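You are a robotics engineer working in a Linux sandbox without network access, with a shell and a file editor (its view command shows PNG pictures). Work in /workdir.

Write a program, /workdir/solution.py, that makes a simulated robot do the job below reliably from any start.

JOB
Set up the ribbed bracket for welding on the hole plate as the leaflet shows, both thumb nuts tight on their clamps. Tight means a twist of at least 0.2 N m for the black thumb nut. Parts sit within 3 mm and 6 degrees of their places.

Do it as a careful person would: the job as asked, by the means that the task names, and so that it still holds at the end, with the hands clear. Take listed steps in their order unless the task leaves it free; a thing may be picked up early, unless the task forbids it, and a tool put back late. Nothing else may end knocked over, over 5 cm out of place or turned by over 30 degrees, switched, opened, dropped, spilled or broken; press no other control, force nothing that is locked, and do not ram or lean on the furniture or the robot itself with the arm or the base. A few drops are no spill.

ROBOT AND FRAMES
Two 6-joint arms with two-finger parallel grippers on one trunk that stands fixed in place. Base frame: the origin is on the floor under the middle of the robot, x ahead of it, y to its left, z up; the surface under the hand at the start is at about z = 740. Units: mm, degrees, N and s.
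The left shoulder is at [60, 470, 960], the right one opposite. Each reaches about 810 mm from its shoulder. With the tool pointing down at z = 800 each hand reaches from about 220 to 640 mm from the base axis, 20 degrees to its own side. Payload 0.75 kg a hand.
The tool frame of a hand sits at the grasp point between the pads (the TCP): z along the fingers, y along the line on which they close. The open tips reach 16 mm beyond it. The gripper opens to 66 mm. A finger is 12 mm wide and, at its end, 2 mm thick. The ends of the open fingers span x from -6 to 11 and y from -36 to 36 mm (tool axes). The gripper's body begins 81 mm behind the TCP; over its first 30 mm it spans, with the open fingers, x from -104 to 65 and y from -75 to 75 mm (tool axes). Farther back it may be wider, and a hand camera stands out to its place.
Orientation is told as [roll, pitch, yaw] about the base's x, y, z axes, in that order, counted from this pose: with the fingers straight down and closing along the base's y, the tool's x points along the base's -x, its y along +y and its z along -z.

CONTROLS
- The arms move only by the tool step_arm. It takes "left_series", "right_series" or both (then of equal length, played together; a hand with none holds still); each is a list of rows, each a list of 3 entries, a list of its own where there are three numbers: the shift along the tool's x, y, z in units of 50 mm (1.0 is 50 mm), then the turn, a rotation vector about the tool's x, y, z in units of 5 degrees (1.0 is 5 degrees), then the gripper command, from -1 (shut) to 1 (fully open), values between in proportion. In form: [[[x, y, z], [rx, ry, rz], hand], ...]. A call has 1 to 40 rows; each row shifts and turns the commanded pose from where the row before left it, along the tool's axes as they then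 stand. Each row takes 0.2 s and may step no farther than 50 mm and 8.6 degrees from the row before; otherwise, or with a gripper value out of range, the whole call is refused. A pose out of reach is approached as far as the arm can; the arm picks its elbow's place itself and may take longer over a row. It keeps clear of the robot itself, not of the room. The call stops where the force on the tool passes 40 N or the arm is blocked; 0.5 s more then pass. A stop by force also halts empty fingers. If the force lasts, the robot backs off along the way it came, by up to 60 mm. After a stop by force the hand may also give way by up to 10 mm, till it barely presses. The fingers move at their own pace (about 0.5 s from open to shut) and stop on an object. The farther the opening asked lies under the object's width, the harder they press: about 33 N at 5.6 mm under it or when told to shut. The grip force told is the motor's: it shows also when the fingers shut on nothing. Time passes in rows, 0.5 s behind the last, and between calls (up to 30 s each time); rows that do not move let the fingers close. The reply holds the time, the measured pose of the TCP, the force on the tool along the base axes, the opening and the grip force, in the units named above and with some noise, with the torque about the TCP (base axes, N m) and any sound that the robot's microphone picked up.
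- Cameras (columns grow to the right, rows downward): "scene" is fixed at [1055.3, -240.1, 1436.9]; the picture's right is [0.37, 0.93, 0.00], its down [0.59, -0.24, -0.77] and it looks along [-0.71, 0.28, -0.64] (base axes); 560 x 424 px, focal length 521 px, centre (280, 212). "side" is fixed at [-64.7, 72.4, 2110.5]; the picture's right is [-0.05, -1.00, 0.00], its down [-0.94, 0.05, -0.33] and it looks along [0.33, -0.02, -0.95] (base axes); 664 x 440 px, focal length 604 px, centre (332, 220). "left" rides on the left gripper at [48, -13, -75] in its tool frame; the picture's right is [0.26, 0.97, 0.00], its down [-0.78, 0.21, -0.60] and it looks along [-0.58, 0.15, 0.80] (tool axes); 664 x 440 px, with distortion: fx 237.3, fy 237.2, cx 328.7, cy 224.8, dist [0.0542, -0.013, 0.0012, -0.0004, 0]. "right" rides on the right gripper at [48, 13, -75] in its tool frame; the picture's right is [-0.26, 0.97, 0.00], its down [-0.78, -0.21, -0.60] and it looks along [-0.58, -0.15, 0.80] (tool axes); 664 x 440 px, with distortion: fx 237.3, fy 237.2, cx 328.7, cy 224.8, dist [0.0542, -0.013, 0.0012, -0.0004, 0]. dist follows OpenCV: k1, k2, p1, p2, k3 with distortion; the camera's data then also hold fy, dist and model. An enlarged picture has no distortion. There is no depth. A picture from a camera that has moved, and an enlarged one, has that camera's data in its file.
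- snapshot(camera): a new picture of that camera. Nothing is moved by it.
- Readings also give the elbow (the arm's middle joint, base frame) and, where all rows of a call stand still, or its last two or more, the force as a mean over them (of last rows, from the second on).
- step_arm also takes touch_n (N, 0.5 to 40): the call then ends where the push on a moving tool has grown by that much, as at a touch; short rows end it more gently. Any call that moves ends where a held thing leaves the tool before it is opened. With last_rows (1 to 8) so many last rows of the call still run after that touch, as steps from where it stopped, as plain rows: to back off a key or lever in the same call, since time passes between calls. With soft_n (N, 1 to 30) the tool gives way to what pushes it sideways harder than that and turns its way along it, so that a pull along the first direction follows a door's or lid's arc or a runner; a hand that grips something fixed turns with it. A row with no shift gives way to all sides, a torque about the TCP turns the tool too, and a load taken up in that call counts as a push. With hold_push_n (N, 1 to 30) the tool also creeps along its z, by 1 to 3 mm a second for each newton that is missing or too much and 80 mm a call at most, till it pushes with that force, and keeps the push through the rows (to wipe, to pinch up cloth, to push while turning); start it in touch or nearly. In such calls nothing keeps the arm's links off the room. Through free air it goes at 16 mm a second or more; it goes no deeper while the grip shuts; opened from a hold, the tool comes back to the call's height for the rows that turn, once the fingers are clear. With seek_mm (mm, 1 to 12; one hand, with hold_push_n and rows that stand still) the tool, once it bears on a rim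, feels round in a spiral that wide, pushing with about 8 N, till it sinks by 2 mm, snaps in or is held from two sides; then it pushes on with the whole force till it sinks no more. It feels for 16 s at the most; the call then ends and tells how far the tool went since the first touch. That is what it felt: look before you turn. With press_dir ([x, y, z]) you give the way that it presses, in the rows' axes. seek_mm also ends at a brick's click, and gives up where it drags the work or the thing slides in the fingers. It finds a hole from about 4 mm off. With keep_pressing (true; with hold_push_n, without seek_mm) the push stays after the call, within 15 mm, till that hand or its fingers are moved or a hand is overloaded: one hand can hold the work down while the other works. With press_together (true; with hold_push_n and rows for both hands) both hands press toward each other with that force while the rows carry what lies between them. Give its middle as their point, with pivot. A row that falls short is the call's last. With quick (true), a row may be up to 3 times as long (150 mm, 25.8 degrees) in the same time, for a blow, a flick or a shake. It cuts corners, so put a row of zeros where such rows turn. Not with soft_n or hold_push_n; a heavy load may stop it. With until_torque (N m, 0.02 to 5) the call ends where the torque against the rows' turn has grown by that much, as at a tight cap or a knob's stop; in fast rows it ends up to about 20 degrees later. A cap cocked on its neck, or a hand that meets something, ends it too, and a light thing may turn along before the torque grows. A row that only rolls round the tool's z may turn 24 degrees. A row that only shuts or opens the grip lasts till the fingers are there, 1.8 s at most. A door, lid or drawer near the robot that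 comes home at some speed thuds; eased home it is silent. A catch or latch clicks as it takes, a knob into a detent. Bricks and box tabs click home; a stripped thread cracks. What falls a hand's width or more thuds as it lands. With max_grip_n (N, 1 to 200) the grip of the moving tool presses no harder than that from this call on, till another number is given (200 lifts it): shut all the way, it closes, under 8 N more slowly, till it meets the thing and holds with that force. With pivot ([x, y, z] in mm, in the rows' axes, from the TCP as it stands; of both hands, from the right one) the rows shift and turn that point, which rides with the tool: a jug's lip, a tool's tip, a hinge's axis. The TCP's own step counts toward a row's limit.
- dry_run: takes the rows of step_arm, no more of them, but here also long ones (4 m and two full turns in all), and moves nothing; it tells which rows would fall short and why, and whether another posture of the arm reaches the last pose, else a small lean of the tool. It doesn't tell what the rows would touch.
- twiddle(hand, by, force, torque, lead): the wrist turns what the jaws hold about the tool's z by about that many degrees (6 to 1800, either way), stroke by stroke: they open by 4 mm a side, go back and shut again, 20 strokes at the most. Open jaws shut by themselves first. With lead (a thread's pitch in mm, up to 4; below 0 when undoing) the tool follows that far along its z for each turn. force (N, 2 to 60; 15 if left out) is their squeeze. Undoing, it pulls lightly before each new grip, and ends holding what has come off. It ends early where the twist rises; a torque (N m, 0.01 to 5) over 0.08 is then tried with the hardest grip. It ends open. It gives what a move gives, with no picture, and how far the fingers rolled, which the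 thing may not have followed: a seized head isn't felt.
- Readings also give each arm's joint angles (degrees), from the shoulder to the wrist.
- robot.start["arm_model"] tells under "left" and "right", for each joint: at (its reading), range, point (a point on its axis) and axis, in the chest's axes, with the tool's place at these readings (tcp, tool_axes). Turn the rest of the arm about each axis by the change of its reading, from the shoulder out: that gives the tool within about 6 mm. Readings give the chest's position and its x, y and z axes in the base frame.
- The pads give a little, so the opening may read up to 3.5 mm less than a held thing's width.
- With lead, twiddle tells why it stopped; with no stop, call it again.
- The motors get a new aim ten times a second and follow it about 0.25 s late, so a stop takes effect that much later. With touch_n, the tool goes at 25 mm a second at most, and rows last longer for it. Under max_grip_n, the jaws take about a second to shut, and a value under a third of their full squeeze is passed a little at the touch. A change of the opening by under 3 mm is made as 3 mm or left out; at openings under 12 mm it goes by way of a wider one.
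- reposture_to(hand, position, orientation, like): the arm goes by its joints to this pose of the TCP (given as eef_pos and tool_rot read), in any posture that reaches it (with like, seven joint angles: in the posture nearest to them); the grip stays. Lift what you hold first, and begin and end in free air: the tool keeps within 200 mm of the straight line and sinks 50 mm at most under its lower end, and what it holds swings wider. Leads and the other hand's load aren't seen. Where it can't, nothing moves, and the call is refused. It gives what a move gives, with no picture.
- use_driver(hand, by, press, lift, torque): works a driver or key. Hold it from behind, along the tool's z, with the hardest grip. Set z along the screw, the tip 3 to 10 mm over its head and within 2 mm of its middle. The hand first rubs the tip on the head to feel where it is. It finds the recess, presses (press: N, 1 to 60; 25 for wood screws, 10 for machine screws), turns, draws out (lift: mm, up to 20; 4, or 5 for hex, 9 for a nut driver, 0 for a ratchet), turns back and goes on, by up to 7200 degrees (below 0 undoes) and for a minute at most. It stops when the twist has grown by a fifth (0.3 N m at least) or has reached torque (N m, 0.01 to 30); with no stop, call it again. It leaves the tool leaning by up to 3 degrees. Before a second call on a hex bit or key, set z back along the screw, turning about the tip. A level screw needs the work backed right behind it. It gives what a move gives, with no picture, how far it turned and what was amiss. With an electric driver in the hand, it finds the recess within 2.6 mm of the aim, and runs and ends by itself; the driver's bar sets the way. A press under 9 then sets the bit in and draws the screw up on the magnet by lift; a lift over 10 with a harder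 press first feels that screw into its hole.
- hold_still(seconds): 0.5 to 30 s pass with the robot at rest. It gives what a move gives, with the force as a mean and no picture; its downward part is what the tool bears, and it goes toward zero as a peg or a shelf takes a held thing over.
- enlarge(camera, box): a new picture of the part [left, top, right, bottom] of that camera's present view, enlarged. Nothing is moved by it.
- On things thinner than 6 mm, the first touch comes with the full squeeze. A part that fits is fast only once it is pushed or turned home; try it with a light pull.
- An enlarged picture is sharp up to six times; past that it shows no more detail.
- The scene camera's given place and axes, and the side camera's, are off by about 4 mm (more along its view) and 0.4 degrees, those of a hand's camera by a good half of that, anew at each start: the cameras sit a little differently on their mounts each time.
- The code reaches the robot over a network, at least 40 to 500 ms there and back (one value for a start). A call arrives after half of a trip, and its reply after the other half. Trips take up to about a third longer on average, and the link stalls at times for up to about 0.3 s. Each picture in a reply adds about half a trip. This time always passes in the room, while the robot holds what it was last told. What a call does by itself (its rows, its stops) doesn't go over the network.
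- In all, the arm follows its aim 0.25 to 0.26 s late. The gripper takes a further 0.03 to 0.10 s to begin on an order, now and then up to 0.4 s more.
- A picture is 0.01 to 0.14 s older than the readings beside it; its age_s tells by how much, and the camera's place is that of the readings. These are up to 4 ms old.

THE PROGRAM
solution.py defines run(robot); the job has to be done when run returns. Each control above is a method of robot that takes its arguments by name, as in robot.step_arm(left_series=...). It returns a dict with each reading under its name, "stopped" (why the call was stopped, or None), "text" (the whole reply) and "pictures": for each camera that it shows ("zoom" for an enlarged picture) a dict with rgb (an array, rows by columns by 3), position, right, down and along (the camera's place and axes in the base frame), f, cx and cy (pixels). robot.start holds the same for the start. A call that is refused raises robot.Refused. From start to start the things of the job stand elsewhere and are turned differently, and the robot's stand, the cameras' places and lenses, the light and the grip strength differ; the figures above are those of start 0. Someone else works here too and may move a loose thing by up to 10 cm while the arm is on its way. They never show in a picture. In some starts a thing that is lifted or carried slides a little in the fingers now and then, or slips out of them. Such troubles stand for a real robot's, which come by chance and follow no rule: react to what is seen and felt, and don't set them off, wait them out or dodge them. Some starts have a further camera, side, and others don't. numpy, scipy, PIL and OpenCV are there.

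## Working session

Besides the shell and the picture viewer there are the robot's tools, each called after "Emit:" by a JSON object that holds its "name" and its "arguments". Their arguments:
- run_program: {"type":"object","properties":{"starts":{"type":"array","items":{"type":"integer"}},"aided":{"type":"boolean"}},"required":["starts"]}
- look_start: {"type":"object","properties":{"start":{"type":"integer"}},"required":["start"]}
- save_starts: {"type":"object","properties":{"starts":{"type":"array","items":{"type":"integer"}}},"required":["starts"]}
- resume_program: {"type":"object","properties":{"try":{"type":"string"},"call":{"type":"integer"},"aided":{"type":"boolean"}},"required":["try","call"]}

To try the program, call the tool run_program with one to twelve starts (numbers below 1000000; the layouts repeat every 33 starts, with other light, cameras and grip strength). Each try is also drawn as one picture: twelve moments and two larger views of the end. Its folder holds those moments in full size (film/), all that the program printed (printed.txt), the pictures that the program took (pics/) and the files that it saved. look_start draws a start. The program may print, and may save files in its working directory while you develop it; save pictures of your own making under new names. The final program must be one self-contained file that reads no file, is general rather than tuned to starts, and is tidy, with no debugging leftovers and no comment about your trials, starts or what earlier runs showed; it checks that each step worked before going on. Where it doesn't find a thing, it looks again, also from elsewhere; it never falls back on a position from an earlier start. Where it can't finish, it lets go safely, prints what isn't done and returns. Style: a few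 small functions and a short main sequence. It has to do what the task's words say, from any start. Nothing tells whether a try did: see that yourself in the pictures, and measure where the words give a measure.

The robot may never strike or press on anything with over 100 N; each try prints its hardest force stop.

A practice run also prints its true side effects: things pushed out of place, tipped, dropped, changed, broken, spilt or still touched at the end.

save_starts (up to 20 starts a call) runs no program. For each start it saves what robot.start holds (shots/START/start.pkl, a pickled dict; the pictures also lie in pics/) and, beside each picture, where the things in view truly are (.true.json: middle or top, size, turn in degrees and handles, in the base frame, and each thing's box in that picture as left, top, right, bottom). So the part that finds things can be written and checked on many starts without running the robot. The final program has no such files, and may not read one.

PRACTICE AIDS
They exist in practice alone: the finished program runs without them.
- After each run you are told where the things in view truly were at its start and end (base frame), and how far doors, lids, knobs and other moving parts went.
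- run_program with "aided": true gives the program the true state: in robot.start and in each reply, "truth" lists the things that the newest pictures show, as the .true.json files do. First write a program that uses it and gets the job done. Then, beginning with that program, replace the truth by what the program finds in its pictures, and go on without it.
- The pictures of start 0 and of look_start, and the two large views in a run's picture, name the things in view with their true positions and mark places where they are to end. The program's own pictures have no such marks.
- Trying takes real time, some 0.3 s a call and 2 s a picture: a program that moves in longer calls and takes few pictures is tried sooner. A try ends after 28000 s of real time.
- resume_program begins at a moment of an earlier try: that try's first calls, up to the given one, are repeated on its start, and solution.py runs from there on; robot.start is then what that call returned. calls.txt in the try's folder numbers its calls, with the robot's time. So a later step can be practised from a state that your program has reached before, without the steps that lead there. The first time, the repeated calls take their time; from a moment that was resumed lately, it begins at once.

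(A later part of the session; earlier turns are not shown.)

```bash
cd /workdir; ls; wc -l src/*; cat src/a_geometry.py src/b_things.py
```

```text
__pycache__
build.py
dev.py
exp
kin.py
lg.sh
mont.py
ov.py
pics
rp.py
runs
shots
solution.py
src
start0
tmp
  212 src/a_geometry.py
  207 src/b_things.py
  213 src/c_vision.py
  282 src/d_arm.py
  210 src/e_cell.py
   90 src/f_find.py
  122 src/g_plan.py
  391 src/h_job.py
  182 src/z_debug.py
 1909 total
"""Sets up the ribbed bracket on the hole plate, as the leaflet shows.

Things are found by laying edge models of them on camera pictures. All poses are 4 x 4 matrices in the station's
frame: origin in the middle of the hole plate's top, x away from the robot, y along the plate, z up; mm and degrees.
"""
import copy
import itertools

import cv2
import numpy as np
from numpy.linalg import inv, norm
from scipy.spatial import ConvexHull, cKDTree
from scipy.spatial.transform import Rotation

# ---------------------------------------------------------------- poses

UP = np.array([0.0, 0.0, 1.0])
SAME = np.eye(4)


def rot(vector):
    return Rotation.from_rotvec(np.radians(vector)).as_matrix()


def rotvec(matrix):
    return np.degrees(Rotation.from_matrix(matrix).as_rotvec())


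def frame(axes=np.eye(3), origin=(0, 0, 0)):
    pose = np.eye(4)
    pose[:3, :3], pose[:3, 3] = axes, origin
    return pose


def shift(*offset):
    return frame(origin=offset)


def turn(axis, degrees):
    """A turn about axis 0, 1 or 2; an array of angles gives an array of turns."""
    radians, i, j = np.radians(degrees), (axis + 1) % 3, (axis + 2) % 3
    pose = np.tile(SAME, (*np.shape(radians), 1, 1))
    pose[..., i, i] = pose[..., j, j] = np.cos(radians)
    pose[..., j, i], pose[..., i, j] = np.sin(radians), -np.sin(radians)
    return pose


def apply(pose, points):
    """The points moved by a pose, or by each of an array of poses."""
    origin = pose[..., None, :3, 3] if pose.ndim > 2 else pose[:3, 3]
    return np.asarray(points, float) @ np.swapaxes(pose[..., :3, :3], -1, -2) + origin


def unit(vectors):
    return vectors / np.maximum(norm(vectors, axis=-1, keepdims=True), 1e-9)


def motion(step, about=np.zeros(3)):
    """The motion of a step (shift, rotation vector) that turns about the given point."""
    return frame(rot(step[3:]), about + step[:3]) @ shift(*-about)


def gap(start, end):
    """The step (shift, rotation vector) that leads from one pose to another."""
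    return np.r_[end[:3, 3] - start[:3, 3], rotvec(end[:3, :3] @ start[:3, :3].T)]


def angle(a, b):
    return np.degrees(np.arccos(np.clip((a * b).sum(-1), -1, 1)))


def ramp(value, start, full):
    """0 up to start, 1 at full, and growing on from there."""
    return np.maximum((value - start) / (full - start), 0)


def doubt(shifts, turns, axes=SAME):
    """A spread: one column for each way in which a pose may be off by one sigma, along and about the given axes."""
    return np.kron(np.eye(2), axes[:3, :3]) * np.r_[np.broadcast_to(shifts, 3), np.broadcast_to(turns, 3)]


# ---------------------------------------------------------------- shapes

def outline(length, width, radius=0.0, x=0.0, y=0.0):
    """A rectangle with rounded corners, anticlockwise."""
    steps = np.linspace(0, 90, 7) if radius else [45]
    return np.array([(x + sx * (length / 2 - radius) + radius * np.cos(np.radians(90 * k + a)),
                      y + sy * (width / 2 - radius) + radius * np.sin(np.radians(90 * k + a)))
                     for k, (sx, sy) in enumerate([(1, 1), (-1, 1), (-1, -1), (1, -1)]) for a in steps])


def circle(diameter, x=0.0, y=0.0):
    a = np.linspace(0, 2 * np.pi, 40, endpoint=False)
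    return np.c_[x + diameter / 2 * np.cos(a), y + diameter / 2 * np.sin(a)]


def side_normals(loop):
    along = unit(np.roll(loop, -1, 0) - loop)
    return np.c_[along[:, 1], -along[:, 0], np.zeros(len(loop))]


def inset(loop, by):
    after = side_normals(loop)[:, :2]
    before = np.roll(after, 1, 0)
    return loop - by * (after + before) / (1 + (after * before).sum(1, keepdims=True))


class Slab:
    """Loops (points, lower chamfer, upper chamfer) extruded from z0 to z1; all but the first are holes."""
    CELL, RIM = 0.2, 8.0

    def __init__(self, loops, z0, z1, place=SAME):
        self.loops = [(p if i == 0 else p[::-1], lo, hi) for i, (p, lo, hi) in enumerate(loops)]
        self.z0, self.z1, self.place = z0, z1, place
        self.low, self.high = np.r_[loops[0][0].min(0), z0], np.r_[loops[0][0].max(0), z1]
        self.fields = [self.field([inset(p, (lo, 0, hi)[k]) for p, lo, hi in self.loops]) for k in range(3)]

    def field(self, loops):
        size = np.ceil((self.high - self.low + 2 * self.RIM)[:2] / self.CELL).astype(int) + 1
        solid = np.zeros(size[::-1], np.uint8)
        corners = [np.round((p - self.low[:2] + self.RIM) / self.CELL * 16).astype(np.int32) for p in loops]
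        cv2.fillPoly(solid, corners, 1, shift=4)
        return (cv2.distanceTransform(1 - solid, cv2.DIST_L2, 5) - cv2.distanceTransform(solid, cv2.DIST_L2, 5)) * self.CELL

    def distance(self, points):
        """Signed distance of points given in the slab's own frame."""
        flat = points[..., :2] - self.low[:2] + self.RIM
        near = np.clip(flat, 0, (np.array(self.fields[0].shape[::-1]) - 1) * self.CELL)
        col, row = np.moveaxis(np.round(near / self.CELL).astype(int), -1, 0)
        lower, middle, upper = (f[row, col] for f in self.fields)
        under, over = self.z0 - points[..., 2], points[..., 2] - self.z1
        return np.maximum.reduce([middle + norm(flat - near, axis=-1), under, over,
                                  (lower + under) * 0.707, (upper + over) * 0.707])

    def hides(self, points, eye):
        """Which of the points it hides from the eye (both in its own frame)."""
        rays = eye - points + 1e-9
        a, b = (self.low - points) / rays, (self.high - points) / rays
        enter, leave = np.minimum(a, b).max(1).clip(0), np.maximum(a, b).min(1).clip(None, 1)
        hidden = enter < leave
        share = enter[hidden, None] + (leave - enter)[hidden, None] * np.linspace(0.12, 0.995, 14) ** 2
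        hidden[hidden] = (self.distance(points[hidden, None] + share[..., None] * rays[hidden, None]) < -0.05).any(1)
        return hidden

    def solid(self):
        """Points that fill it, 2 mm apart at most."""
        axes = [np.linspace(lo + 0.2, hi - 0.2, int((hi - lo) / 2) + 2) for lo, hi in zip(self.low, self.high)]
        points = np.stack(np.meshgrid(*axes), -1).reshape(-1, 3)
        return apply(self.place, points[self.distance(points) < 0.4])

    def edges(self, spacing):
        """Samples of its edges, as rows of: point, tangent, the two faces' normals, 1 for a crease."""
        rows = []
        for loop, lo, hi in self.loops:
            walls = side_normals(loop)
            for z, chamfer, cap in ((self.z0, lo, -UP), (self.z1, hi, UP)):
                caps, bevels = np.tile(cap, (len(loop), 1)), unit(walls + cap)
                rims = [(0, 0, walls, caps)] if not chamfer else [(chamfer, 0, bevels, caps), (0, chamfer, walls, bevels)]
                for inward, back, first, second in rims:
                    rows.append(rim_samples(inset(loop, inward), z - cap[2] * back, first, second, spacing))
            height = self.z1 - hi - self.z0 - lo
            count = max(1, round(height / spacing))
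            for z in self.z0 + lo + height * (np.arange(count) + 0.5) / count:
                before = np.roll(walls, 1, 0)
                rows.append(np.c_[loop, np.full(len(loop), z), np.tile(UP, (len(loop), 1)), walls, before,
                                  (walls * before).sum(1) < 0.85])
        rows = np.vstack(rows)
        axes = [rows[:, k:k + 3] @ self.place[:3, :3].T for k in (3, 6, 9)]
        return np.c_[apply(self.place, rows[:, :3]), *axes, rows[:, 12]]


def rim_samples(loop, z, first, second, spacing):
    sides = np.roll(loop, -1, 0) - loop
    lengths = norm(sides, axis=1)
    ends = np.cumsum(lengths)
    count = max(12, round(ends[-1] / spacing))
    at = (np.arange(count) + 0.37) * ends[-1] / count
    k = np.searchsorted(ends, at)
    points = loop[k] + unit(sides[k]) * (at - ends[k] + lengths[k])[:, None]
    return np.c_[points, np.full(count, z), unit(sides[k]), np.zeros(count), first[k], second[k], np.ones(count)]


class Shape:
    """A rigid body made of slabs."""

    def __init__(self, *slabs, spacing=1.2):
        self.slabs = slabs
        self.edges = np.vstack([slab.edges(spacing) for slab in slabs])
        self.solid = np.vstack([slab.solid() for slab in slabs])
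        self.corners = self.edges[ConvexHull(self.edges[:, :3]).vertices, :3]
        self.middle = self.solid.mean(0)
        self.radius = norm(self.corners - self.middle, axis=1).max()

    def distance(self, points):
        return np.min([slab.distance(apply(inv(slab.place), points)) for slab in self.slabs], axis=0)

    def hides(self, pose, points, eye):
        backs = [inv(pose @ slab.place) for slab in self.slabs]
        return np.any([slab.hides(apply(b, points), apply(b, eye)) for slab, b in zip(self.slabs, backs)], axis=0)


def hull_points(corners, spacing):
    """Points that cover the surface of the corners' convex hull."""
    points = [corners]
    for a, b, c in corners[ConvexHull(corners).simplices]:
        count = int(norm([a - b, b - c, c - a], axis=1).max() / spacing) + 1
        shares = np.array([(i, j) for i in range(count + 1) for j in range(count + 1 - i)]) / count
        points.append(a + shares @ [b - a, c - a])
    points = np.vstack(points)
    return points[np.unique(np.round(points / spacing), axis=0, return_index=True)[1]]


# ---------------------------------------------------------------- the gripper (tool axes)

TIP = np.array([3.0, 0.0, 16.0])
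OPEN = 66.0
FINGER = [(16, -2, 8, 0, 3), (-15, -13.5, 14.5, 3, 16.5), (-34, -21, 19, 4.8, 22), (-43, -26, 28, 5.7, 24),
          (-53, -30, 29, 6.5, 25), (-72, -25, 22, 7, 26)]  # sections: z, x from, x to, y from, y to
BODY = [([(-26, -72), (24, -72), (32, -94), (32, -101), (-36, -101), (-36, -94)], 76),
        ([(-40, -100), (-104, -92), (-116, -118), (-74, -139), (-40, -133)], 25),
        ([(20, -86), (46, -75), (57, -69), (66, -84), (52, -93), (20, -93)], 22),
        ([(-36, -101), (20, -101), (38, -135), (38, -200), (-30, -200)], 32)]  # outlines in x and z, half widths
FINGER_BLOCKS = [(np.array([(x, side * y, z) for z, *span in pair for x in span[:2] for y in span[2:]], float), side)
                 for pair in zip(FINGER, FINGER[1:]) for side in (-1, 1)]
BLOCKS = FINGER_BLOCKS + [(np.array([(x, y, z) for x, z in loop for y in (-half, half)], float), 0) for loop, half in BODY]
SKIN = np.vstack([np.c_[points, np.full(len(points), side)] for corners, side in BLOCKS
                  for points in [hull_points(corners, np.interp(corners[:, 2].max(), [-100, -30, 16], [18, 10, 4]))]])
SKIN_ROOM = np.minimum((TIP[2] - SKIN[:, 2]) * 0.06, 6)


def gripper_skin(opening):
    """Points on the gripper at an opening, or at each of an array of openings."""
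    return SKIN[:, :3] + np.multiply.outer(opening, np.outer(SKIN[:, 3], [0, 0.5, 0]))


HULL = gripper_skin(OPEN)[ConvexHull(gripper_skin(OPEN)).vertices]


class Fingertips:
    """The edges of the open fingertips that the hand's own camera sees; it can be fitted like a Shape."""

    def __init__(self):
        lines = [((7.8, 0, 16), (-1.6, 0, 16), 12), ((-1.6, 0, 16), (-21.9, 5.6, -40), 50), ((7.8, 3.1, 16), (14.2, 16.4, -15), 30)]
        rows = []
        for side, (start, end, count) in itertools.product((-1, 1), lines):
            start, end = ((np.array(p) + [0, OPEN / 2, 0]) * [1, side, 1] for p in (start, end))
            rows += [np.r_[start + share * (end - start), unit(end - start), UP, -UP, 1] for share in np.linspace(0.08, 0.92, count)]
        self.edges = np.array(rows)

    def hides(self, pose, points, eye):
        return np.zeros(len(points), bool)


# ---------------------------------------------------------------- the station and the parts

TABLE = -25.0
ACROSS = turn(2, 90)
ON_EDGE = turn(0, 90)
DOWN = turn(1, 180)
STUD_HEIGHT = 28.6

HOLE_PLATE = Shape(Slab([(outline(140, 290, 5), 0, 0)] + [(circle(16.3, x, y), 0, 1.05) for x in (-50, 0, 50)
                                                          for y in range(-125, 126, 50) if x or abs(y) < 100], TABLE, 0),
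                   *(Slab([(circle(8, 0, y), 0, 1.1)], 0, STUD_HEIGHT) for y in (-125, 125)), spacing=2)
RACK_SLOTS = {"web": [shift(-20, 290, -15.5) @ ACROSS], "rib": [shift(58, 290 + y, -20) for y in (-66, -22, 22, 66)]}
FURNITURE = [(25, 290, 150, 200, 5), (-20, 290, 14, 112, 24), *((58, 290 + y, 58, 14, 22) for y in (-66, -22, 22, 66)),
             (-140, 220, 44, 220, 10), (-150, 35.5, 93, 19, 10), (-15, -265, 300, 16, 10), (-15, -355, 300, 16, 10)]  # x, y, sizes
TABLE_AREA = np.array([(-250, -560), (290, 560)])


def plate_shape(length, thickness, hole, hole_at, slotted):
    holes = [(circle(hole, x), 0.75, 0.75) for x in (-hole_at, hole_at)]
    slots = [(outline(20.4, 4.4, 0, x), 0.75, 0.75) for x in (-32, 32) if slotted]
    return Shape(Slab([(outline(length, 56, 5), 0, 0), *holes, *slots], 0, thickness), spacing=1.6)


def sheet_shape(half):
    """An upright sheet, 4 mm thick, from the right half of its outline."""
    half = np.array(half, float)
    return Shape(Slab([(np.vstack([half, half[::-1] * [-1, 1]]), 0, 0)], -2, 2, ON_EDGE))


def web_shape():
    tab = [(22, 0), (22, -3.5), (23, -4.5), (41, -4.5), (42, -3.5), (42, 0)]
    slot = [(3.7, 50), (2.3, 48.6), (2.3, 24.7), (-2.3, 24.7), (-2.3, 48.6), (-3.7, 50)]
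    return sheet_shape([*tab, (62, 0), (62, 50), *((48 + x, z) for x, z in slot), *((x, 50 - z) for x, z in tab[::-1]),
                        *((16 + x, z) for x, z in slot)])


class Grasp:
    """A way to hold a part: the tool's pose in the part's frame, the width held and what speaks against it."""

    def __init__(self, point, closing, pitch, depth, width, cost):
        self.pose = shift(*point) @ closing @ turn(1, pitch) @ DOWN @ shift(*(depth * UP - TIP))
        self.point, self.width, self.cost = np.array(point, float), width, cost
        self.opening = min(width + 13, OPEN)

    def slipped(self, pose):
        """The same grasp with the tool in another pose on the part."""
        grasp = copy.copy(self)
        grasp.pose = pose
        return grasp


def pinches(point, width, depth=3.0, closing=SAME, cost=0.0, pitches=range(-180, 180, 10)):
    """Grasps that close along the y of the closing axes, leaning about that line by each of the pitches."""
    return [Grasp(point, closing, pitch, depth, width, cost) for pitch in pitches]


def edge_pinches(point, width, thickness, closing=SAME, cost=0.0):
    """Grasps across a plate from the z side of the closing axes, the fingertips level with its far face or past it."""
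    return [Grasp(point, closing, pitch, (thickness / 2 + past - 5 * abs(np.sin(lean))) / np.cos(lean), width, cost + shallow)
            for pitch in range(-55, 56, 5) for lean in [np.radians(pitch)] for past, shallow in ((-0.6, 3), (3, 0.5), (5.5, 0))]


class Kind:
    """What is known of a kind of part.

    turns: its symmetries; rests: the attitudes in which it can lie, the usual one first; entry: the height over its
    place at which it meets its mate; play: the sideways error allowed there; drop: how far it may slide down by itself.
    """

    def __init__(self, name, shape, mass, tint, turns, rests, grasps, entry, play, drop=0.0, tows=()):
        self.name, self.shape, self.mass, self.tint, self.turns = name, shape, mass, tint, np.array(turns)
        self.entry, self.play, self.drop, self.tows = entry, play, drop, list(tows)
        self.rests = [shift(*-apply(rest, shape.middle)[:2], -apply(rest, shape.corners)[:, 2].min()) @ rest for rest in rests]
        self.grasps = [grasp for grasp in grasps if self.admits(grasp)]

    def admits(self, grasp):
        skin = apply(grasp.pose, gripper_skin(grasp.width + 3))
        return (self.shape.distance(skin) > 0.3 + SKIN_ROOM * (SKIN[:, 3] == 0)).all()


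def plate_kind(name, length, thickness, hole, hole_at, mass, tint, entry, play, drop):
    grasps = [grasp for x in (0, -7, 7, -14, 14, -24, 24)
              for grasp in edge_pinches((x, 0, thickness / 2), 56, thickness, cost=(x / 12) ** 2)]
    rim = length / 2 - hole_at - hole / 2
    tows = [grasp for closing in (ACROSS, inv(ACROSS))
            for grasp in edge_pinches((length / 2 - rim / 2, 0, thickness / 2 + 1), rim, thickness - 2, closing)[::3]]
    for grasp in tows:
        grasp.opening = rim + 7
    return Kind(name, plate_shape(length, thickness, hole, hole_at, tint == "steel"), mass, tint, HALF_TURNS, [SAME], grasps,
                entry, play, drop, tows)


def sheet_grasps(places, spans):
    """Grasps by the faces at the given places, and by the edges (closing axes, width) for a sheet that lies flat."""
    faces = [grasp for x, z in places for grasp in pinches((x, 0, z), 4, 5, cost=abs(x) / 30, pitches=range(-90, 91, 5))]
    return faces + [grasp for closing, width in spans for side in (0, 180)
                    for grasp in edge_pinches((0, 0, 25), width, 4, ON_EDGE @ turn(0, side) @ closing, cost=3)[::3]]


HALF_TURNS = turn(2, [0, 180])
SPINS = turn(2, np.arange(0, 360, 15))
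LYING, UPTURNED = turn(1, 90), turn(1, 180)
FLAT = [turn(0, 90)]
FOUR_WAYS = turn(2, [0, 90, 180, 270])

PIN = Kind("locating pin", Shape(Slab([(circle(16), 1.5, 1.5)], 0, 52)), 0.08, "brass",
           [*SPINS, *(shift(0, 0, 52) @ UPTURNED @ SPINS)], [SAME, LYING], pinches((0, 0, 40), 16, 4), 25, 1.4, drop=4)
COPPER = plate_kind("copper plate", 200, 4, 16.5, 75, 0.39, "orange", 27, 1.4, 6)
FOOT = plate_kind("foot plate", 200, 5, 16.5, 75, 0.41, "steel", 23, 1.4, 6)
TOP = plate_kind("top plate", 150, 6, 12.5, 59, 0.37, "steel", 4.5, 0.8, 0)
CLAMP = Kind("strap clamp", Shape(Slab([(outline(55, 24, 3, 8.5), 0, 0), (circle(8.5), 0.6, 0.6)], 9, 21),
                                  Slab([(outline(8.5, 22, 0, -14.5), 0, 0)], 0, 9)), 0.1, "orange",
             [SAME], [turn(1, 11), turn(0, 90), turn(0, -90), UPTURNED, turn(1, -90)],
             [grasp for k, closing in enumerate(FOUR_WAYS) for grasp in
              (pinches((8.5, 0, 15), 55, 2, closing, cost=3) if k % 2 else pinches((6, 0, 15.5), 24, 3, closing))]
             + [grasp for side in (90, -90) for grasp in pinches((10, 0, 15), 12, 3, turn(0, side), cost=3)],
             STUD_HEIGHT - 9, 1.1)
NUT = Kind("thumb nut", Shape(Slab([(circle(26.8), 0, 0), (circle(8.4), 0, 0.5)], 5, 16),
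                              Slab([(circle(18), 0, 0), (circle(8.4), 0.5, 0)], 0, 5)), 0.04, "black",
           SPINS, [SAME, UPTURNED, LYING], pinches((0, 0, 11), 26.8, 3, pitches=range(-180, 180, 5)), STUD_HEIGHT - 21, 0.8)
WEB = Kind("web", web_shape(), 0.19, "steel", HALF_TURNS, FLAT,
           sheet_grasps([(0, 35), (-30, 37), (30, 37)], [(SAME, 50)]), 4.5, 0.8)
RIB = Kind("rib", sheet_shape([(2.3, 25.3), (2.3, 1.4), (3.7, 0), (27, 0), (27, 50)]), 0.08, "steel", HALF_TURNS,
           FLAT, sheet_grasps([(0, 39), (-13, 39), (13, 39)], [(SAME, 50), (ACROSS, 54), (inv(ACROSS), 54)]), 50, 1.0)
BOSS = Kind("weld boss", Shape(Slab([(circle(22), 0, 0.8), (circle(8), 0, 0.6)], 0, 14),
                               Slab([(circle(12), 1.2, 0), (circle(8), 0.3, 0)], -6, 0)), 0.04, "steel",
            SPINS, [SAME, LYING, UPTURNED], pinches((0, 0, 8), 22, 3, pitches=range(-180, 180, 5)), 6, 1.0)

LEAFLET = [(PIN, [shift(0, y, TABLE) for y in (-75, 75)]),
           (COPPER, [ACROSS]),
           (FOOT, [shift(0, 0, 4) @ ACROSS]),
           (CLAMP, [shift(0, -125, 0) @ ACROSS, shift(0, 125, 0) @ inv(ACROSS)]),
           (NUT, [shift(0, y, 21) for y in (-125, 125)]),
           (WEB, [shift(0, 0, 9) @ ACROSS]),
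           (RIB, [shift(0, y, 9) for y in (-48, -16, 16, 48)]),
           (TOP, [shift(0, 0, 59) @ ACROSS]),
           (BOSS, [shift(0, y, 65) for y in (-59, 59)])]


class Part:
    """One part: its pose (None while it is lost), the pose that it was lost from, and the place that it is fitted in."""

    def __init__(self, kind):
        self.kind, self.failures, self.tight = kind, 0, False
        self.pose = self.last_pose = self.place = None

    def lose(self):
        self.pose, self.last_pose = None, self.pose

    @property
    def body(self):
        return self.kind.shape, self.pose

    @property
    def middle(self):
        return apply(self.pose, self.kind.shape.middle)


class Mishap(Exception):
    """A step did not go as planned."""


class Halt(Mishap):
    """The robot has stopped a move."""
```

```bash
cd /workdir; cat src/d_arm.py src/e_cell.py
```

```text
# ---------------------------------------------------------------- the arms

UPPER_ARM, FOREARM = 305.8, 300.0
AXES, LINKS = (2, 1, 1, 0, 1, 0), (0, 0, UPPER_ARM, FOREARM, 0, 0)
HAND = frame([[0, 0, 1], [0, 1, 0], [-1, 0, 0]], (199.8, 0, 0))
JOINT_LOW, JOINT_HIGH = np.array([-110, -150, 19, -135, 11, -166]), np.array([110, -10.5, 152, 135, 119, 166])
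JOINT_EASE = np.array([10, 10, 24, 50, 22, 30])
PARKED = np.array([0.0, -100, 105, 0, 85, 0])
MASSES = [(1, 200, 0.8), (2, 170, 0.7), (5, 80, 0.8)]  # link, mm along it, kg
BALLS = np.array([(1, x, 0, 0, 55) for x in range(60, 310, 60)] + [(2, x, 0, 0, 42) for x in range(50, 301, 50)]
                 + [(6, 0, 0, -2, 37), (6, 0, 0, -150, 48), (6, -75, 0, -112, 46)]
                 + [(6, 0, y, z, 42) for y in (-36, 36) for z in (-48, -90)])  # link, place on it, radius
SAG = np.array([0, 0.15, 0.135, 0, 0, 0])  # degrees per N m of the arm's own weight
GIVE = np.array([1.3, 0.28, 0.25, 0.73, 1.55, 5.5])  # degrees per N m of load
FRICTION = np.array([0.14, 0.15, 0.33, 0.12, 0.13, 0.07])  # degrees by which a joint trails
FRICTION_RISE = np.array([0, 0.09, 0, 0, 0, 0])  # more of them per N m
FLEX = np.array([0, 0.1, 0.1, 0, 0, 0])  # degrees per N m that the readings do not show
MODEL_DOUBT = np.r_[8, 8, 8, 0.15, 0.15, 0.6, [2.0] * 6, 0, 0.05, 0.08, 0.15, 0.15, 0, 2, 2, 2, 0.4, 0.4, 0.4]
LOCAL_DOUBT = np.r_[[0.4] * 3, [0.12] * 3]


def chain(q):
    """The frames of the six joints and of the tool, from the shoulder."""
    frames = [SAME]
    for axis, link, degrees in zip(AXES, LINKS, np.moveaxis(q, -1, 0)):
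        frames.append(frames[-1] @ shift(link, 0, 0) @ turn(axis, degrees))
    return np.stack([*frames[1:], frames[-1] @ HAND], -3)


def joints_for(tool):
    """The inverse of chain; out of reach the elbow comes out straight."""
    wrist = tool @ inv(HAND)
    x, y, z = np.moveaxis(wrist[..., :3, 3], -1, 0)
    reach = np.sqrt(x * x + y * y + z * z).clip(10, UPPER_ARM + FOREARM - 0.01)
    lift = np.arctan2(z, np.hypot(x, y)) + np.arccos((UPPER_ARM ** 2 + reach ** 2 - FOREARM ** 2) / (2 * UPPER_ARM * reach))
    bend = np.arccos((reach ** 2 - UPPER_ARM ** 2 - FOREARM ** 2) / (2 * UPPER_ARM * FOREARM))
    waist = np.arctan2(y, x)
    m = turn(1, np.degrees(lift - bend)) @ turn(2, -np.degrees(waist)) @ wrist
    return np.degrees(np.stack([waist, -lift, bend, np.arctan2(m[..., 1, 0], -m[..., 2, 0]),
                                np.arccos(m[..., 0, 0].clip(-1, 1)), np.arctan2(m[..., 0, 1], m[..., 0, 2])], -1))


def torques(q, load):
    """Gravity's torques on the joints in N m: of the arm's own weight, and of a load in kg at the tool."""
    frames = chain(q)
    levers = np.stack([np.cross(UP, frames[..., k, :3, axis]) for k, axis in enumerate(AXES)], -2) * -0.00981

    def weight_at(link, along):
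        point = frames[..., link, :3, 3] + along * frames[..., link, :3, 0]
        return ((point[..., None, :] - frames[..., :6, :3, 3]) * levers).sum(-1) * (np.arange(6) <= link)
    return sum(kg * weight_at(link, along) for link, along, kg in MASSES), load * weight_at(6, 0)


def strain(q):
    """How awkward a posture is: 0 at ease, endless beyond the joints' useful range."""
    room = np.minimum(q - JOINT_LOW, JOINT_HIGH - q)
    return np.where((room < 0).any(-1), np.inf, 3 * (ramp(-room, -JOINT_EASE, 0) ** 2).sum(-1))


def paced(path, pace):
    """A path of the joints cut into rows of at most pace mm, with a gentle start and stop."""
    tools = chain(path)[:, 6]
    steps = inv(tools[:-1]) @ tools[1:]
    rows = np.maximum(norm(steps[:, :3, 3], axis=1) / pace, norm(rotvec(steps[:, :3, :3]), axis=1) / 7.5)
    lengths = np.r_[0, np.cumsum(rows + 1e-9)]
    count = min(int(lengths[-1]) + 3, int(3 * lengths[-1]) + 1)
    speeds = np.minimum(np.minimum(np.arange(count), np.arange(count)[::-1]) + 1, 3)
    return np.stack([np.interp(np.cumsum(speeds) / speeds.sum() * lengths[-1], lengths, joint) for joint in path.T], 1)


def between(start, end, shares):
    step = gap(start, end)
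    return np.array([frame(rot(share * step[3:]) @ start[:3, :3], start[:3, 3] + share * step[:3]) for share in shares])


class Arm:
    """One arm: a model of where its tool truly is, and a controller that allows for its sag and friction."""

    def __init__(self, robot, name):
        self.robot, self.name, self.side = robot, name, 1 if name == "left" else -1
        self.shoulder = shift(60, 470 * self.side, 960)
        self.base = shift(-500, 0, -765)
        self.command = self.part = self.grasp = self.hold = self.other = None
        self.errors, self.covariance = np.zeros(30), np.diag(np.r_[MODEL_DOUBT, LOCAL_DOUBT] ** 2)
        self.trim, self.opening, self.load = np.zeros(6), OPEN, 0.0
        self.read(robot.start)
        self.checked_at, self.in_step = self.q, False
        self.mount = self.told_mount = inv(self.reading) @ camera_pose(robot.start["pictures"][name])

    def call(self, control, **arguments):
        """Use one of the robot's controls and take both arms' readings from the reply."""
        try:
            reply = getattr(self.robot, control)(**arguments)
        except self.robot.Refused as refusal:
            raise Mishap(f"the {self.name} arm refused a move: {refusal}")
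        self.read(reply)
        self.other.read(reply)
        short = "out of reach" in reply["text"]
        if reply["stopped"] or short:
            self.command, self.in_step = self.reading, False
        for arm in (self, self.other):
            if arm.part and arm.width < arm.grasp.width / 2 - 0.5:
                part = arm.forget_part()
                part.lose()
                raise Mishap(f"the {part.kind.name} slipped out of the fingers")
        if short:
            raise Mishap(f"the {self.name} arm cannot reach there")
        if reply["stopped"]:
            raise Halt(f"the {self.name} arm was stopped: {reply['stopped']}")

    def forget_part(self):
        """Note that the held part is now on its own, where the hand has it."""
        part, self.part, self.load = self.part, None, 0.0
        part.pose = self.pose @ self.hold
        return part

    def read(self, reply):
        axes = Rotation.from_euler("xyz", reply[self.name + "_tool_rot"], degrees=True).as_matrix()
        self.reading = frame(axes, reply[self.name + "_eef_pos"]) @ DOWN
        self.q = joints_for(inv(self.shoulder) @ self.reading)
        self.width, self.force = reply[self.name + "_gripper_width"], np.array(reply[self.name + "_contact_force"])
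        self.twist = reply[self.name + "_torque"][2]

    def bends(self, q, errors):
        return errors[6:12] + (FLEX + errors[12:18]) * sum(torques(q, self.load))

    def frames(self, q, errors=None):
        """Where the joints and the tool truly are at these readings."""
        errors = self.errors if errors is None else errors
        frames = motion(errors[:6]) @ self.base @ self.shoulder @ chain(q + self.bends(q, errors))
        frames[..., 6, :, :] = frames[..., 6, :, :] @ motion(errors[18:24] + errors[24:])
        return frames

    @property
    def pose(self):
        return self.frames(self.q)[6]

    def solve(self, tool):
        """The readings at which the tool truly has this pose."""
        errors = self.errors
        true = joints_for(inv(motion(errors[:6]) @ self.base @ self.shoulder) @ tool @ inv(motion(errors[18:24] + errors[24:])))
        q = true - self.bends(true - errors[6:12], errors)
        return np.where(true[..., 2:3] < 5, true, q)

    def balls(self, q):
        """Centres and radii of balls that cover the arm and what it holds."""
        held = apply(self.hold, thinned(self.part.kind.shape.corners, 16)) if self.part else []
        balls = np.vstack([BALLS, *((6, *point, 12) for point in held)])
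        frames = self.frames(q)[..., balls[:, 0].astype(int), :3, :]
        return (frames @ np.c_[balls[:, 1:4], np.ones(len(balls))][..., None])[..., 0], balls[:, 4]

    def blocks(self):
        """Sets of corners that cover the gripper and the forearm."""
        pose, cube = self.pose, 36 * np.array(list(itertools.product((-1, 1), repeat=3)))
        return ([apply(pose, corners + [0, side * self.width / 2, 0]) for corners, side in BLOCKS]
                + [centre + cube for centre in self.balls(self.q)[0][:11]])

    def picture(self, points):
        return picture_of(self.robot, self.name, self.pose @ self.mount, points)

    def find_fingertips(self):
        """Learn how the camera truly sits on the hand, from its own open fingertips."""
        tips = Fingertips()
        view = View(self.picture(apply(self.pose, tips.edges[:, :3] * 1.2)), self.told_mount)
        found = fit(view, [(tips, SAME)], self.told_mount[:3, 3], doubt(2.5, 0.25))
        note("fingertips", self.name, found, view, [(tips, SAME)])  #D
        self.mount = inv(found.motion) @ self.told_mount
        return found.score > 0.6

    def sighting(self, errors, camera):
        """The step by which the world would seem moved, seen from the camera's pose, if the model had these errors."""
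        return gap(SAME, camera @ inv(self.frames(self.q, errors)[6] @ self.mount))

    def sighting_rates(self, errors, camera):
        here = self.sighting(errors, camera)
        return np.array([self.sighting(errors + nudge, camera) - here for nudge in np.eye(30) * 0.01]).T / 0.01

    def register(self, view, bodies, others=(), least=0.4):
        """Fit the known bodies in the view; if they are there, correct the view's pose and the arm's model."""
        fade = np.r_[np.ones(24), [np.exp(-norm(self.q - self.checked_at) / 25)] * 6]
        start, covariance = self.errors * fade, self.covariance * np.outer(fade, fade)
        covariance[24:, 24:] += np.diag(LOCAL_DOUBT ** 2 * (1.1 - fade[24:] ** 2))
        rates = self.sighting_rates(start, view.pose)
        spread = 1.5 * np.linalg.cholesky(rates @ covariance @ rates.T)
        found = fit(view, bodies, np.zeros(3), spread, others)
        note("register", self.name, found, view, bodies, others)  #D
        if found.score < least or found.count < 60:
            return False
        errors, noise = start, spread @ inv(found.weight) @ spread.T
        for _ in range(3):
            rates = self.sighting_rates(errors, view.pose)
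            gain = covariance @ rates.T @ inv(rates @ covariance @ rates.T + noise)
            errors = start + gain @ (spread @ found.step - self.sighting(errors, view.pose) + rates @ (errors - start))
        self.errors, self.covariance, self.checked_at = errors, covariance - gain @ rates @ covariance, self.q
        view.pose = inv(found.motion) @ view.pose
        return True

    def reposture(self, q):
        """Go to a posture through free air; after that the commanded pose is known."""
        self.command, self.in_step = self.shoulder @ chain(self.neutral(q))[6], True
        angles = Rotation.from_matrix((self.command @ DOWN)[:3, :3]).as_euler("xyz", degrees=True)
        like = np.insert(q * [-self.side, 1, 1, -self.side, 1, -self.side] + [0, 78.8, 11.2, 0, 0, 0], 2, 0)
        self.call("reposture_to", hand=self.name, position=self.command[:3, 3].tolist(), orientation=angles.tolist(), like=like.tolist())

    def neutral(self, q, press=0.0):
        """The order that balances the arm at q, pressing down with so many newtons."""
        own, load = torques(q, self.load - press / 9.81)
        return q - SAG * own - GIVE * load + self.trim

    def order(self, aims):
        """Send the arm through these joint orders, a row each."""
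        rows, grip = [], float(2 * self.opening / OPEN - 1)
        for aim in self.shoulder @ chain(np.array(aims))[:, 6]:
            step = gap(SAME, inv(self.command) @ aim)
            for pose in between(self.command, aim, np.linspace(0, 1, int(max(norm(step[:3]) / 49, norm(step[3:]) / 8.5)) + 2)[1:]):
                step, self.command = gap(SAME, inv(self.command) @ pose), pose
                rows.append([(step[:3] / 50).tolist(), (step[3:] / 5).tolist(), grip])
        for first in range(0, len(rows), 40):
            self.call("step_arm", **{self.name + "_series": rows[first:first + 40]})

    def lead(self, path, press):
        """Lead the joints along a path, ahead by their friction; tells for each how surely it had to move."""
        stirred = np.tanh((abs(path - self.q).max(0) / 0.1) ** 3)
        ways = np.tanh(np.diff(path, axis=0, prepend=[self.q]) / 0.02)
        ways[-1] = np.tanh((path[-1] - (path[-4] if len(path) > 3 else self.q)) / 0.02)
        aims = self.neutral(path, press) + (FRICTION + FRICTION_RISE * abs(sum(torques(path, self.load)))) * ways * stirred
        self.order([*aims, aims[-1]])
        return stirred

    def follow(self, path, free=True, press=0.0):
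        """Go along a path of the joints, more slowly after a stop; in free air, learn from where they land."""
        for tries_left in (2, 1, 0):
            try:
                before = self.q  #D
                stirred = self.lead(path, press)
                break
            except Halt:
                if not tries_left:
                    raise
                path = paced(np.vstack([self.q, path[norm(path - self.q, axis=1).argmin():]]), 4 * tries_left)
        trace(self, before, path, free)  #D
        if free:
            miss = (path[-1] - self.q).clip(-1.5, 1.5)
            self.trim += (miss - 0.8 * miss.clip(-0.3, 0.3)) * stirred

    def line(self, start, end):
        return self.solve(between(start, end, np.linspace(0, 1, 12)))

    def move(self, tool, pace=30.0, free=True):
        """Move the tool in a straight line."""
        path = self.line(self.pose, tool)
        if abs(path - path.clip(JOINT_LOW, JOINT_HIGH)).max() > 6:
            raise Mishap(f"the {self.name} arm cannot reach there")
        self.follow(paced(path, pace), free)

    def settle(self, tool, points, sideways, upward, free=True):
        """Nudge the tool till the points on it are that near their places; tells the miss as a share of that."""
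        for tries_left in (3, 2, 1, 0):
            misses = abs(apply(tool, points) - apply(self.pose, points))
            miss = max(norm(misses[:, :2], axis=1).max() / sideways, misses[:, 2].max() / upward)
            note("settle", self.name, tries_left, miss, gap(self.pose, tool))  #D
            if miss < 1 or not tries_left:
                return miss
            self.move(tool, 10, free)

    def wiggle(self, tool, radius):
        """Aim at a pose that the tool is kept from, circling about it."""
        shares = np.linspace(0, 1, 22)[1:]
        offsets = radius * np.sin(np.pi * shares) ** 0.5 * np.array([np.cos(4 * np.pi * shares), np.sin(4 * np.pi * shares)])
        self.follow(self.solve(np.array([shift(x, y, 0) @ tool for x, y in offsets.T])), free=False)

    def relax(self):
        """Stay, with no more push on the joints than bears the arm and its load."""
        self.order([self.neutral(self.q)])

    def grip(self, opening):
        self.opening, before = opening, self.width
        for _ in range(2):
            if abs(self.width - before) < 1 and abs(self.width - opening) > 2:
                self.call("step_arm", **{self.name + "_series": [[[0, 0, 0], [0, 0, 0], float(2 * opening / OPEN - 1)]]})


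# ---------------------------------------------------------------- the work cell: room, ways and viewpoints

SIGHT = unit(np.array([-0.3, 0, 1]))  # a ray of the hand's camera that passes well clear of the fingers
ATTITUDES = (turn(2, np.arange(0, 360, 15))[:, None, None] @ turn(1, np.arange(1, 82, 10))[:, None]
             @ turn(2, np.arange(0, 360, 30)) @ DOWN).reshape(-1, 4, 4)
ROBOT_STAND = [(0, 0, 368, 2000, 835), (60, 470, 270, 260, 870), (60, -470, 270, 260, 870)]  # base frame: x, y, sizes, top
BULGES = [np.array([0, -lift - 0.55 * pull, 0.5 * lift + pull, 0, 0.5 * lift - 0.45 * pull, 0])
          for lift in (0, 5, 12, 22) for pull in (0, 15, 40)]


class Relief:
    """The heights of all that stands on the table, on a grid of 1 mm."""
    LOW, SIZE, MARGINS = np.array([-460, -620]), np.array([800, 1240]), (0, 2, 4, 7, 12)

    def __init__(self, bodies, base):
        heights = np.full(self.SIZE, TABLE, np.float32)
        stand = [(*apply(base, (x, y, 0))[:2], length, width, top + base[2, 3] - TABLE) for x, y, length, width, top in ROBOT_STAND]
        for x, y, length, width, height in FURNITURE + stand:
            (x0, x1), (y0, y1) = self.index(outline(length, width, 0, x, y)[[2, 0]])
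            heights[x0:x1 + 1, y0:y1 + 1] = TABLE + height
        for shape, pose in bodies:
            points = apply(pose, shape.solid)
            np.maximum.at(heights, self.index(points), points[:, 2] + 0.2)
        self.levels = [cv2.morphologyEx(heights, cv2.MORPH_CLOSE, np.ones((3, 3)))]
        for grow in np.diff(self.MARGINS):
            self.levels.append(cv2.dilate(self.levels[-1], cv2.getStructuringElement(cv2.MORPH_ELLIPSE, (2 * grow + 1,) * 2)))
        self.wide = np.maximum(cv2.dilate(heights, np.ones((81, 81))), 27)

    def index(self, points):
        return tuple(np.moveaxis((points[..., :2] - self.LOW + 0.5).clip(0, self.SIZE - 1).astype(int), -1, 0))

    def height(self, points, level=0):
        return self.levels[level][self.index(points)]

    def room(self, points):
        """How far each point is from the nearest thing, up to 12 mm; below zero inside one."""
        index, inner = self.index(points), (-np.inf, *self.MARGINS)
        return np.min([np.maximum(points[..., 2] - level[index], least + 0.9) for level, least in zip(self.levels, inner)], 0).clip(None, 12)

    def too_low(self, centres, radii):
        """By how much balls must rise to pass safely over everything."""
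        return (self.wide[self.index(centres)] + radii + 3 - centres[..., 2]).max(-1).clip(0)


def into_leaflet(centres, radii=0.0):
    """How deep balls reach into the space where the leaflet may lean."""
    x, y, z = np.moveaxis(centres, -1, 0)
    return (np.min([(x - 160) * 0.866 - (z - TABLE) * 0.5, 300 - abs(y), 260 - z], 0) + radii).max(-1).clip(0)


class Cell:
    """The two arms and all that is known of the parts."""

    def __init__(self, robot):
        self.robot, self.arms = robot, [Arm(robot, "left"), Arm(robot, "right")]
        self.arms[0].other, self.arms[1].other = self.arms[::-1]
        self.parts = [Part(kind) for kind, places in LEAFLET for _ in places]
        self.phantoms = {}

    def lying(self, *but):
        """The parts that are known to lie or stand somewhere."""
        return [part for part in self.parts if part.pose is not None and part not in (*but, *(arm.part for arm in self.arms))]

    def fixture(self, *but):
        return [(HOLE_PLATE, SAME)] + [part.body for part in self.lying(*but) if part.place is not None]

    def bodies(self, *but):
        return [(HOLE_PLATE, SAME)] + [part.body for part in self.lying(*but)]

    def relief(self, *but, also=()):
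        return Relief([*self.bodies(*but), *also], motion(self.arms[0].errors[:6]) @ self.arms[0].base)

    def too_near(self, arm, q):
        """By how much postures of an arm come too near the other arm."""
        (centres, radii), (others, other_radii) = arm.balls(q), arm.other.balls(arm.other.q)
        return (radii[:, None] + other_radii + 20 - norm(centres[..., None, :] - others, axis=-1)).max((-1, -2)).clip(0)

    def way(self, arm, tool):
        """Paths up, across and down to a pose of the tool."""
        relief, shares = self.relief(), np.linspace(0, 1, 25)[:, None]
        rise, fall = (arm.line(pose, shift(0, 0, relief.too_low(*arm.balls(arm.solve(pose)))) @ pose) for pose in (arm.pose, tool))
        arcs = np.array([rise[-1] + shares * (fall[-1] - rise[-1]) + np.sin(np.pi * shares) * bulge for bulge in BULGES])
        arcs = arcs.clip(JOINT_LOW - 2, JOINT_HIGH + 2)
        balls, near = arm.balls(arcs), self.too_near(arm, arcs)
        best = np.argmin((relief.too_low(*balls) + into_leaflet(*balls) + near).sum(1) + norm(BULGES, axis=1))
        return [path.clip(JOINT_LOW - 2, JOINT_HIGH + 2) for path in (rise, arcs[best], fall[::-1])]

    def rise(self, arm):
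        """Lift a hand clear of everything, and make sure of its commanded pose."""
        rise = self.way(arm, arm.pose)[0]
        arm.follow(paced(rise, 15), free=False)
        if not arm.in_step:
            arm.reposture(rise[-1])

    def travel(self, arm, tool, polite=False):
        """Bring the tool to a pose; the other arm is parked first, unless this one is to be polite."""
        if not polite:
            self.park(arm.other)
        if not arm.in_step:
            self.rise(arm)
        arm.follow(np.vstack([paced(path, 45 if arm.part is None else 35) for path in self.way(arm, tool)]))

    def park(self, arm):
        if abs(arm.q - PARKED).max() > 3:
            self.travel(arm, arm.frames(PARKED)[6], polite=True)

    def viewpoint(self, arm, target, distances, dislike):
        """A pose of the tool from which its camera sees the target, or None; dislike(rays, postures) ranks them."""
        tools, rays = np.repeat(ATTITUDES, len(distances), 0), np.repeat(ATTITUDES[:, :3, :3] @ SIGHT, len(distances), 0)
        further = np.tile(distances, len(ATTITUDES))
        tools[:, :3, 3] = target - tools[:, :3, :3] @ arm.mount[:3, 3] - further[:, None] * rays
        q = arm.solve(tools)
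        cost = strain(q) + dislike(rays, q) + abs(further - distances[0]) / 60 + abs(q - arm.q).max(1) / 60
        best = np.argsort(cost)[:min(np.isfinite(cost).sum(), 600)]
        balls = arm.balls(q[best])
        clear = self.relief().too_low(*balls) + into_leaflet(balls[0], balls[1] + 15) + self.too_near(arm, q[best]) == 0
        return tools[best[clear][0]] if clear.any() else None

    def look(self, arm, points):
        """A view of the points from where the hand is."""
        picture = arm.picture(points)
        return View(picture, arm.pose @ arm.mount, arm.blocks()[:len(FINGER_BLOCKS)] + arm.other.blocks())

    def go_and_look(self, arm, points, distances, dislike):
        self.park(arm.other)
        tool = self.viewpoint(arm, points.mean(0), distances, dislike)
        if tool is None:
            return None
        try:
            self.travel(arm, tool)
        except Mishap:
            self.rise(arm)
            return None
        return self.look(arm, points)


def looking_down(rays, q):
    return angle(rays, -UP) / 10


def looking_along(way, roll=None):
    return lambda rays, q: angle(rays, unit(np.array(way))) / 8 + (0 if roll is None else abs(q[:, 5] - roll) / 20)


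# ---------------------------------------------------------------- finding the station and learning the arms

def station_views(cell, area):
    """Views in the base frame and how far off they may be: from the fixed cameras first, then from the hands."""
    for camera in ("scene", "side"):
        if camera in cell.robot.start["pictures"]:
            pose = camera_pose(cell.robot.start["pictures"][camera])
            yield View(picture_of(cell.robot, camera, pose, area), pose), doubt(6, (0.5, 0.5, 3))
    for arm in cell.arms:
        view = cell.go_and_look(arm, apply(arm.base, area), (420, 480), looking_down)
        cell.park(arm)
        if view:
            view.pose = inv(arm.base) @ view.pose
            yield view, doubt(15, 3)


def find_station(cell):
    """Find the hole plate roughly, and so the station's frame."""
    spots = grid((380, -220), (660, 180), 8, 765)
    for view, spread in station_views(cell, np.c_[outline(420, 690, 0, 520, -20), [765] * 4]):
        guesses = [pose for _, pose in sweep(view, HOLE_PLATE, turn(2, np.arange(-12, 13, 4)), spots, 8)[:4]]
        found, guess = max(((fit(view, [(HOLE_PLATE, g)], g[:3, 3], spread), g) for g in guesses), key=lambda pair: pair[0].score)
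        note("station", "", found, view, [(HOLE_PLATE, guess)])  #D
        if found.score > 0.42:
            pose = found.motion @ guess
            for arm in cell.arms:
                arm.base = inv(shift(*pose[:3, 3]) @ turn(2, rotvec(pose[:3, :3])[2]))
            return
    raise Mishap("the hole plate was not found")


def calibrate(cell, arm):
    """Learn the arm's errors by looking at the hole plate from several sides."""
    side, seen = -arm.side, 0
    looks = [((0.2, 0.2 * side, -1), None, 300), ((0.3, 0.3 * side, -1), 80 * side, 240), ((0.4, side, -0.7), None, 330),
             ((1, 0.1 * side, -0.8), -70 * side, 260), ((0.1, 0.5 * side, -1), -150 * side, 230),
             ((0.5, 0.5 * side, -1), None, 200), ((0.3, 0, -1), None, 380), ((0, 0.6 * side, -1), None, 380)]
    for way, roll, distance in looks:
        distances = (distance, distance + 60, distance + 120) if seen else (360, 420)
        view = cell.go_and_look(arm, HOLE_PLATE.corners * (1.05 if seen else 1.3), distances, looking_along(way, roll))
        seen += bool(view and arm.register(view, cell.fixture()))
        if seen == 6:
            break
    if seen < 3:
        raise Mishap(f"the {arm.name} hand's camera does not make out the hole plate")


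def wake_up(cell):
    for arm in cell.arms:
        arm.reposture(PARKED)
        arm.grip(OPEN)
        for waist in (10, 20, -10, 0):
            if arm.find_fingertips():
                break
            arm.reposture(PARKED + [waist * arm.side, 0, 0, 0, -waist, 0])
    find_station(cell)


def survey_views(cell, arm):
    """Views from above that cover the arm's half of the table."""
    for x, y in SURVEY_SPOTS:
        view = cell.go_and_look(arm, np.c_[outline(210, 290, 0, x, y * arm.side), [TABLE] * 4], (330, 400, 480), looking_down)
        if view:
            yield view
```

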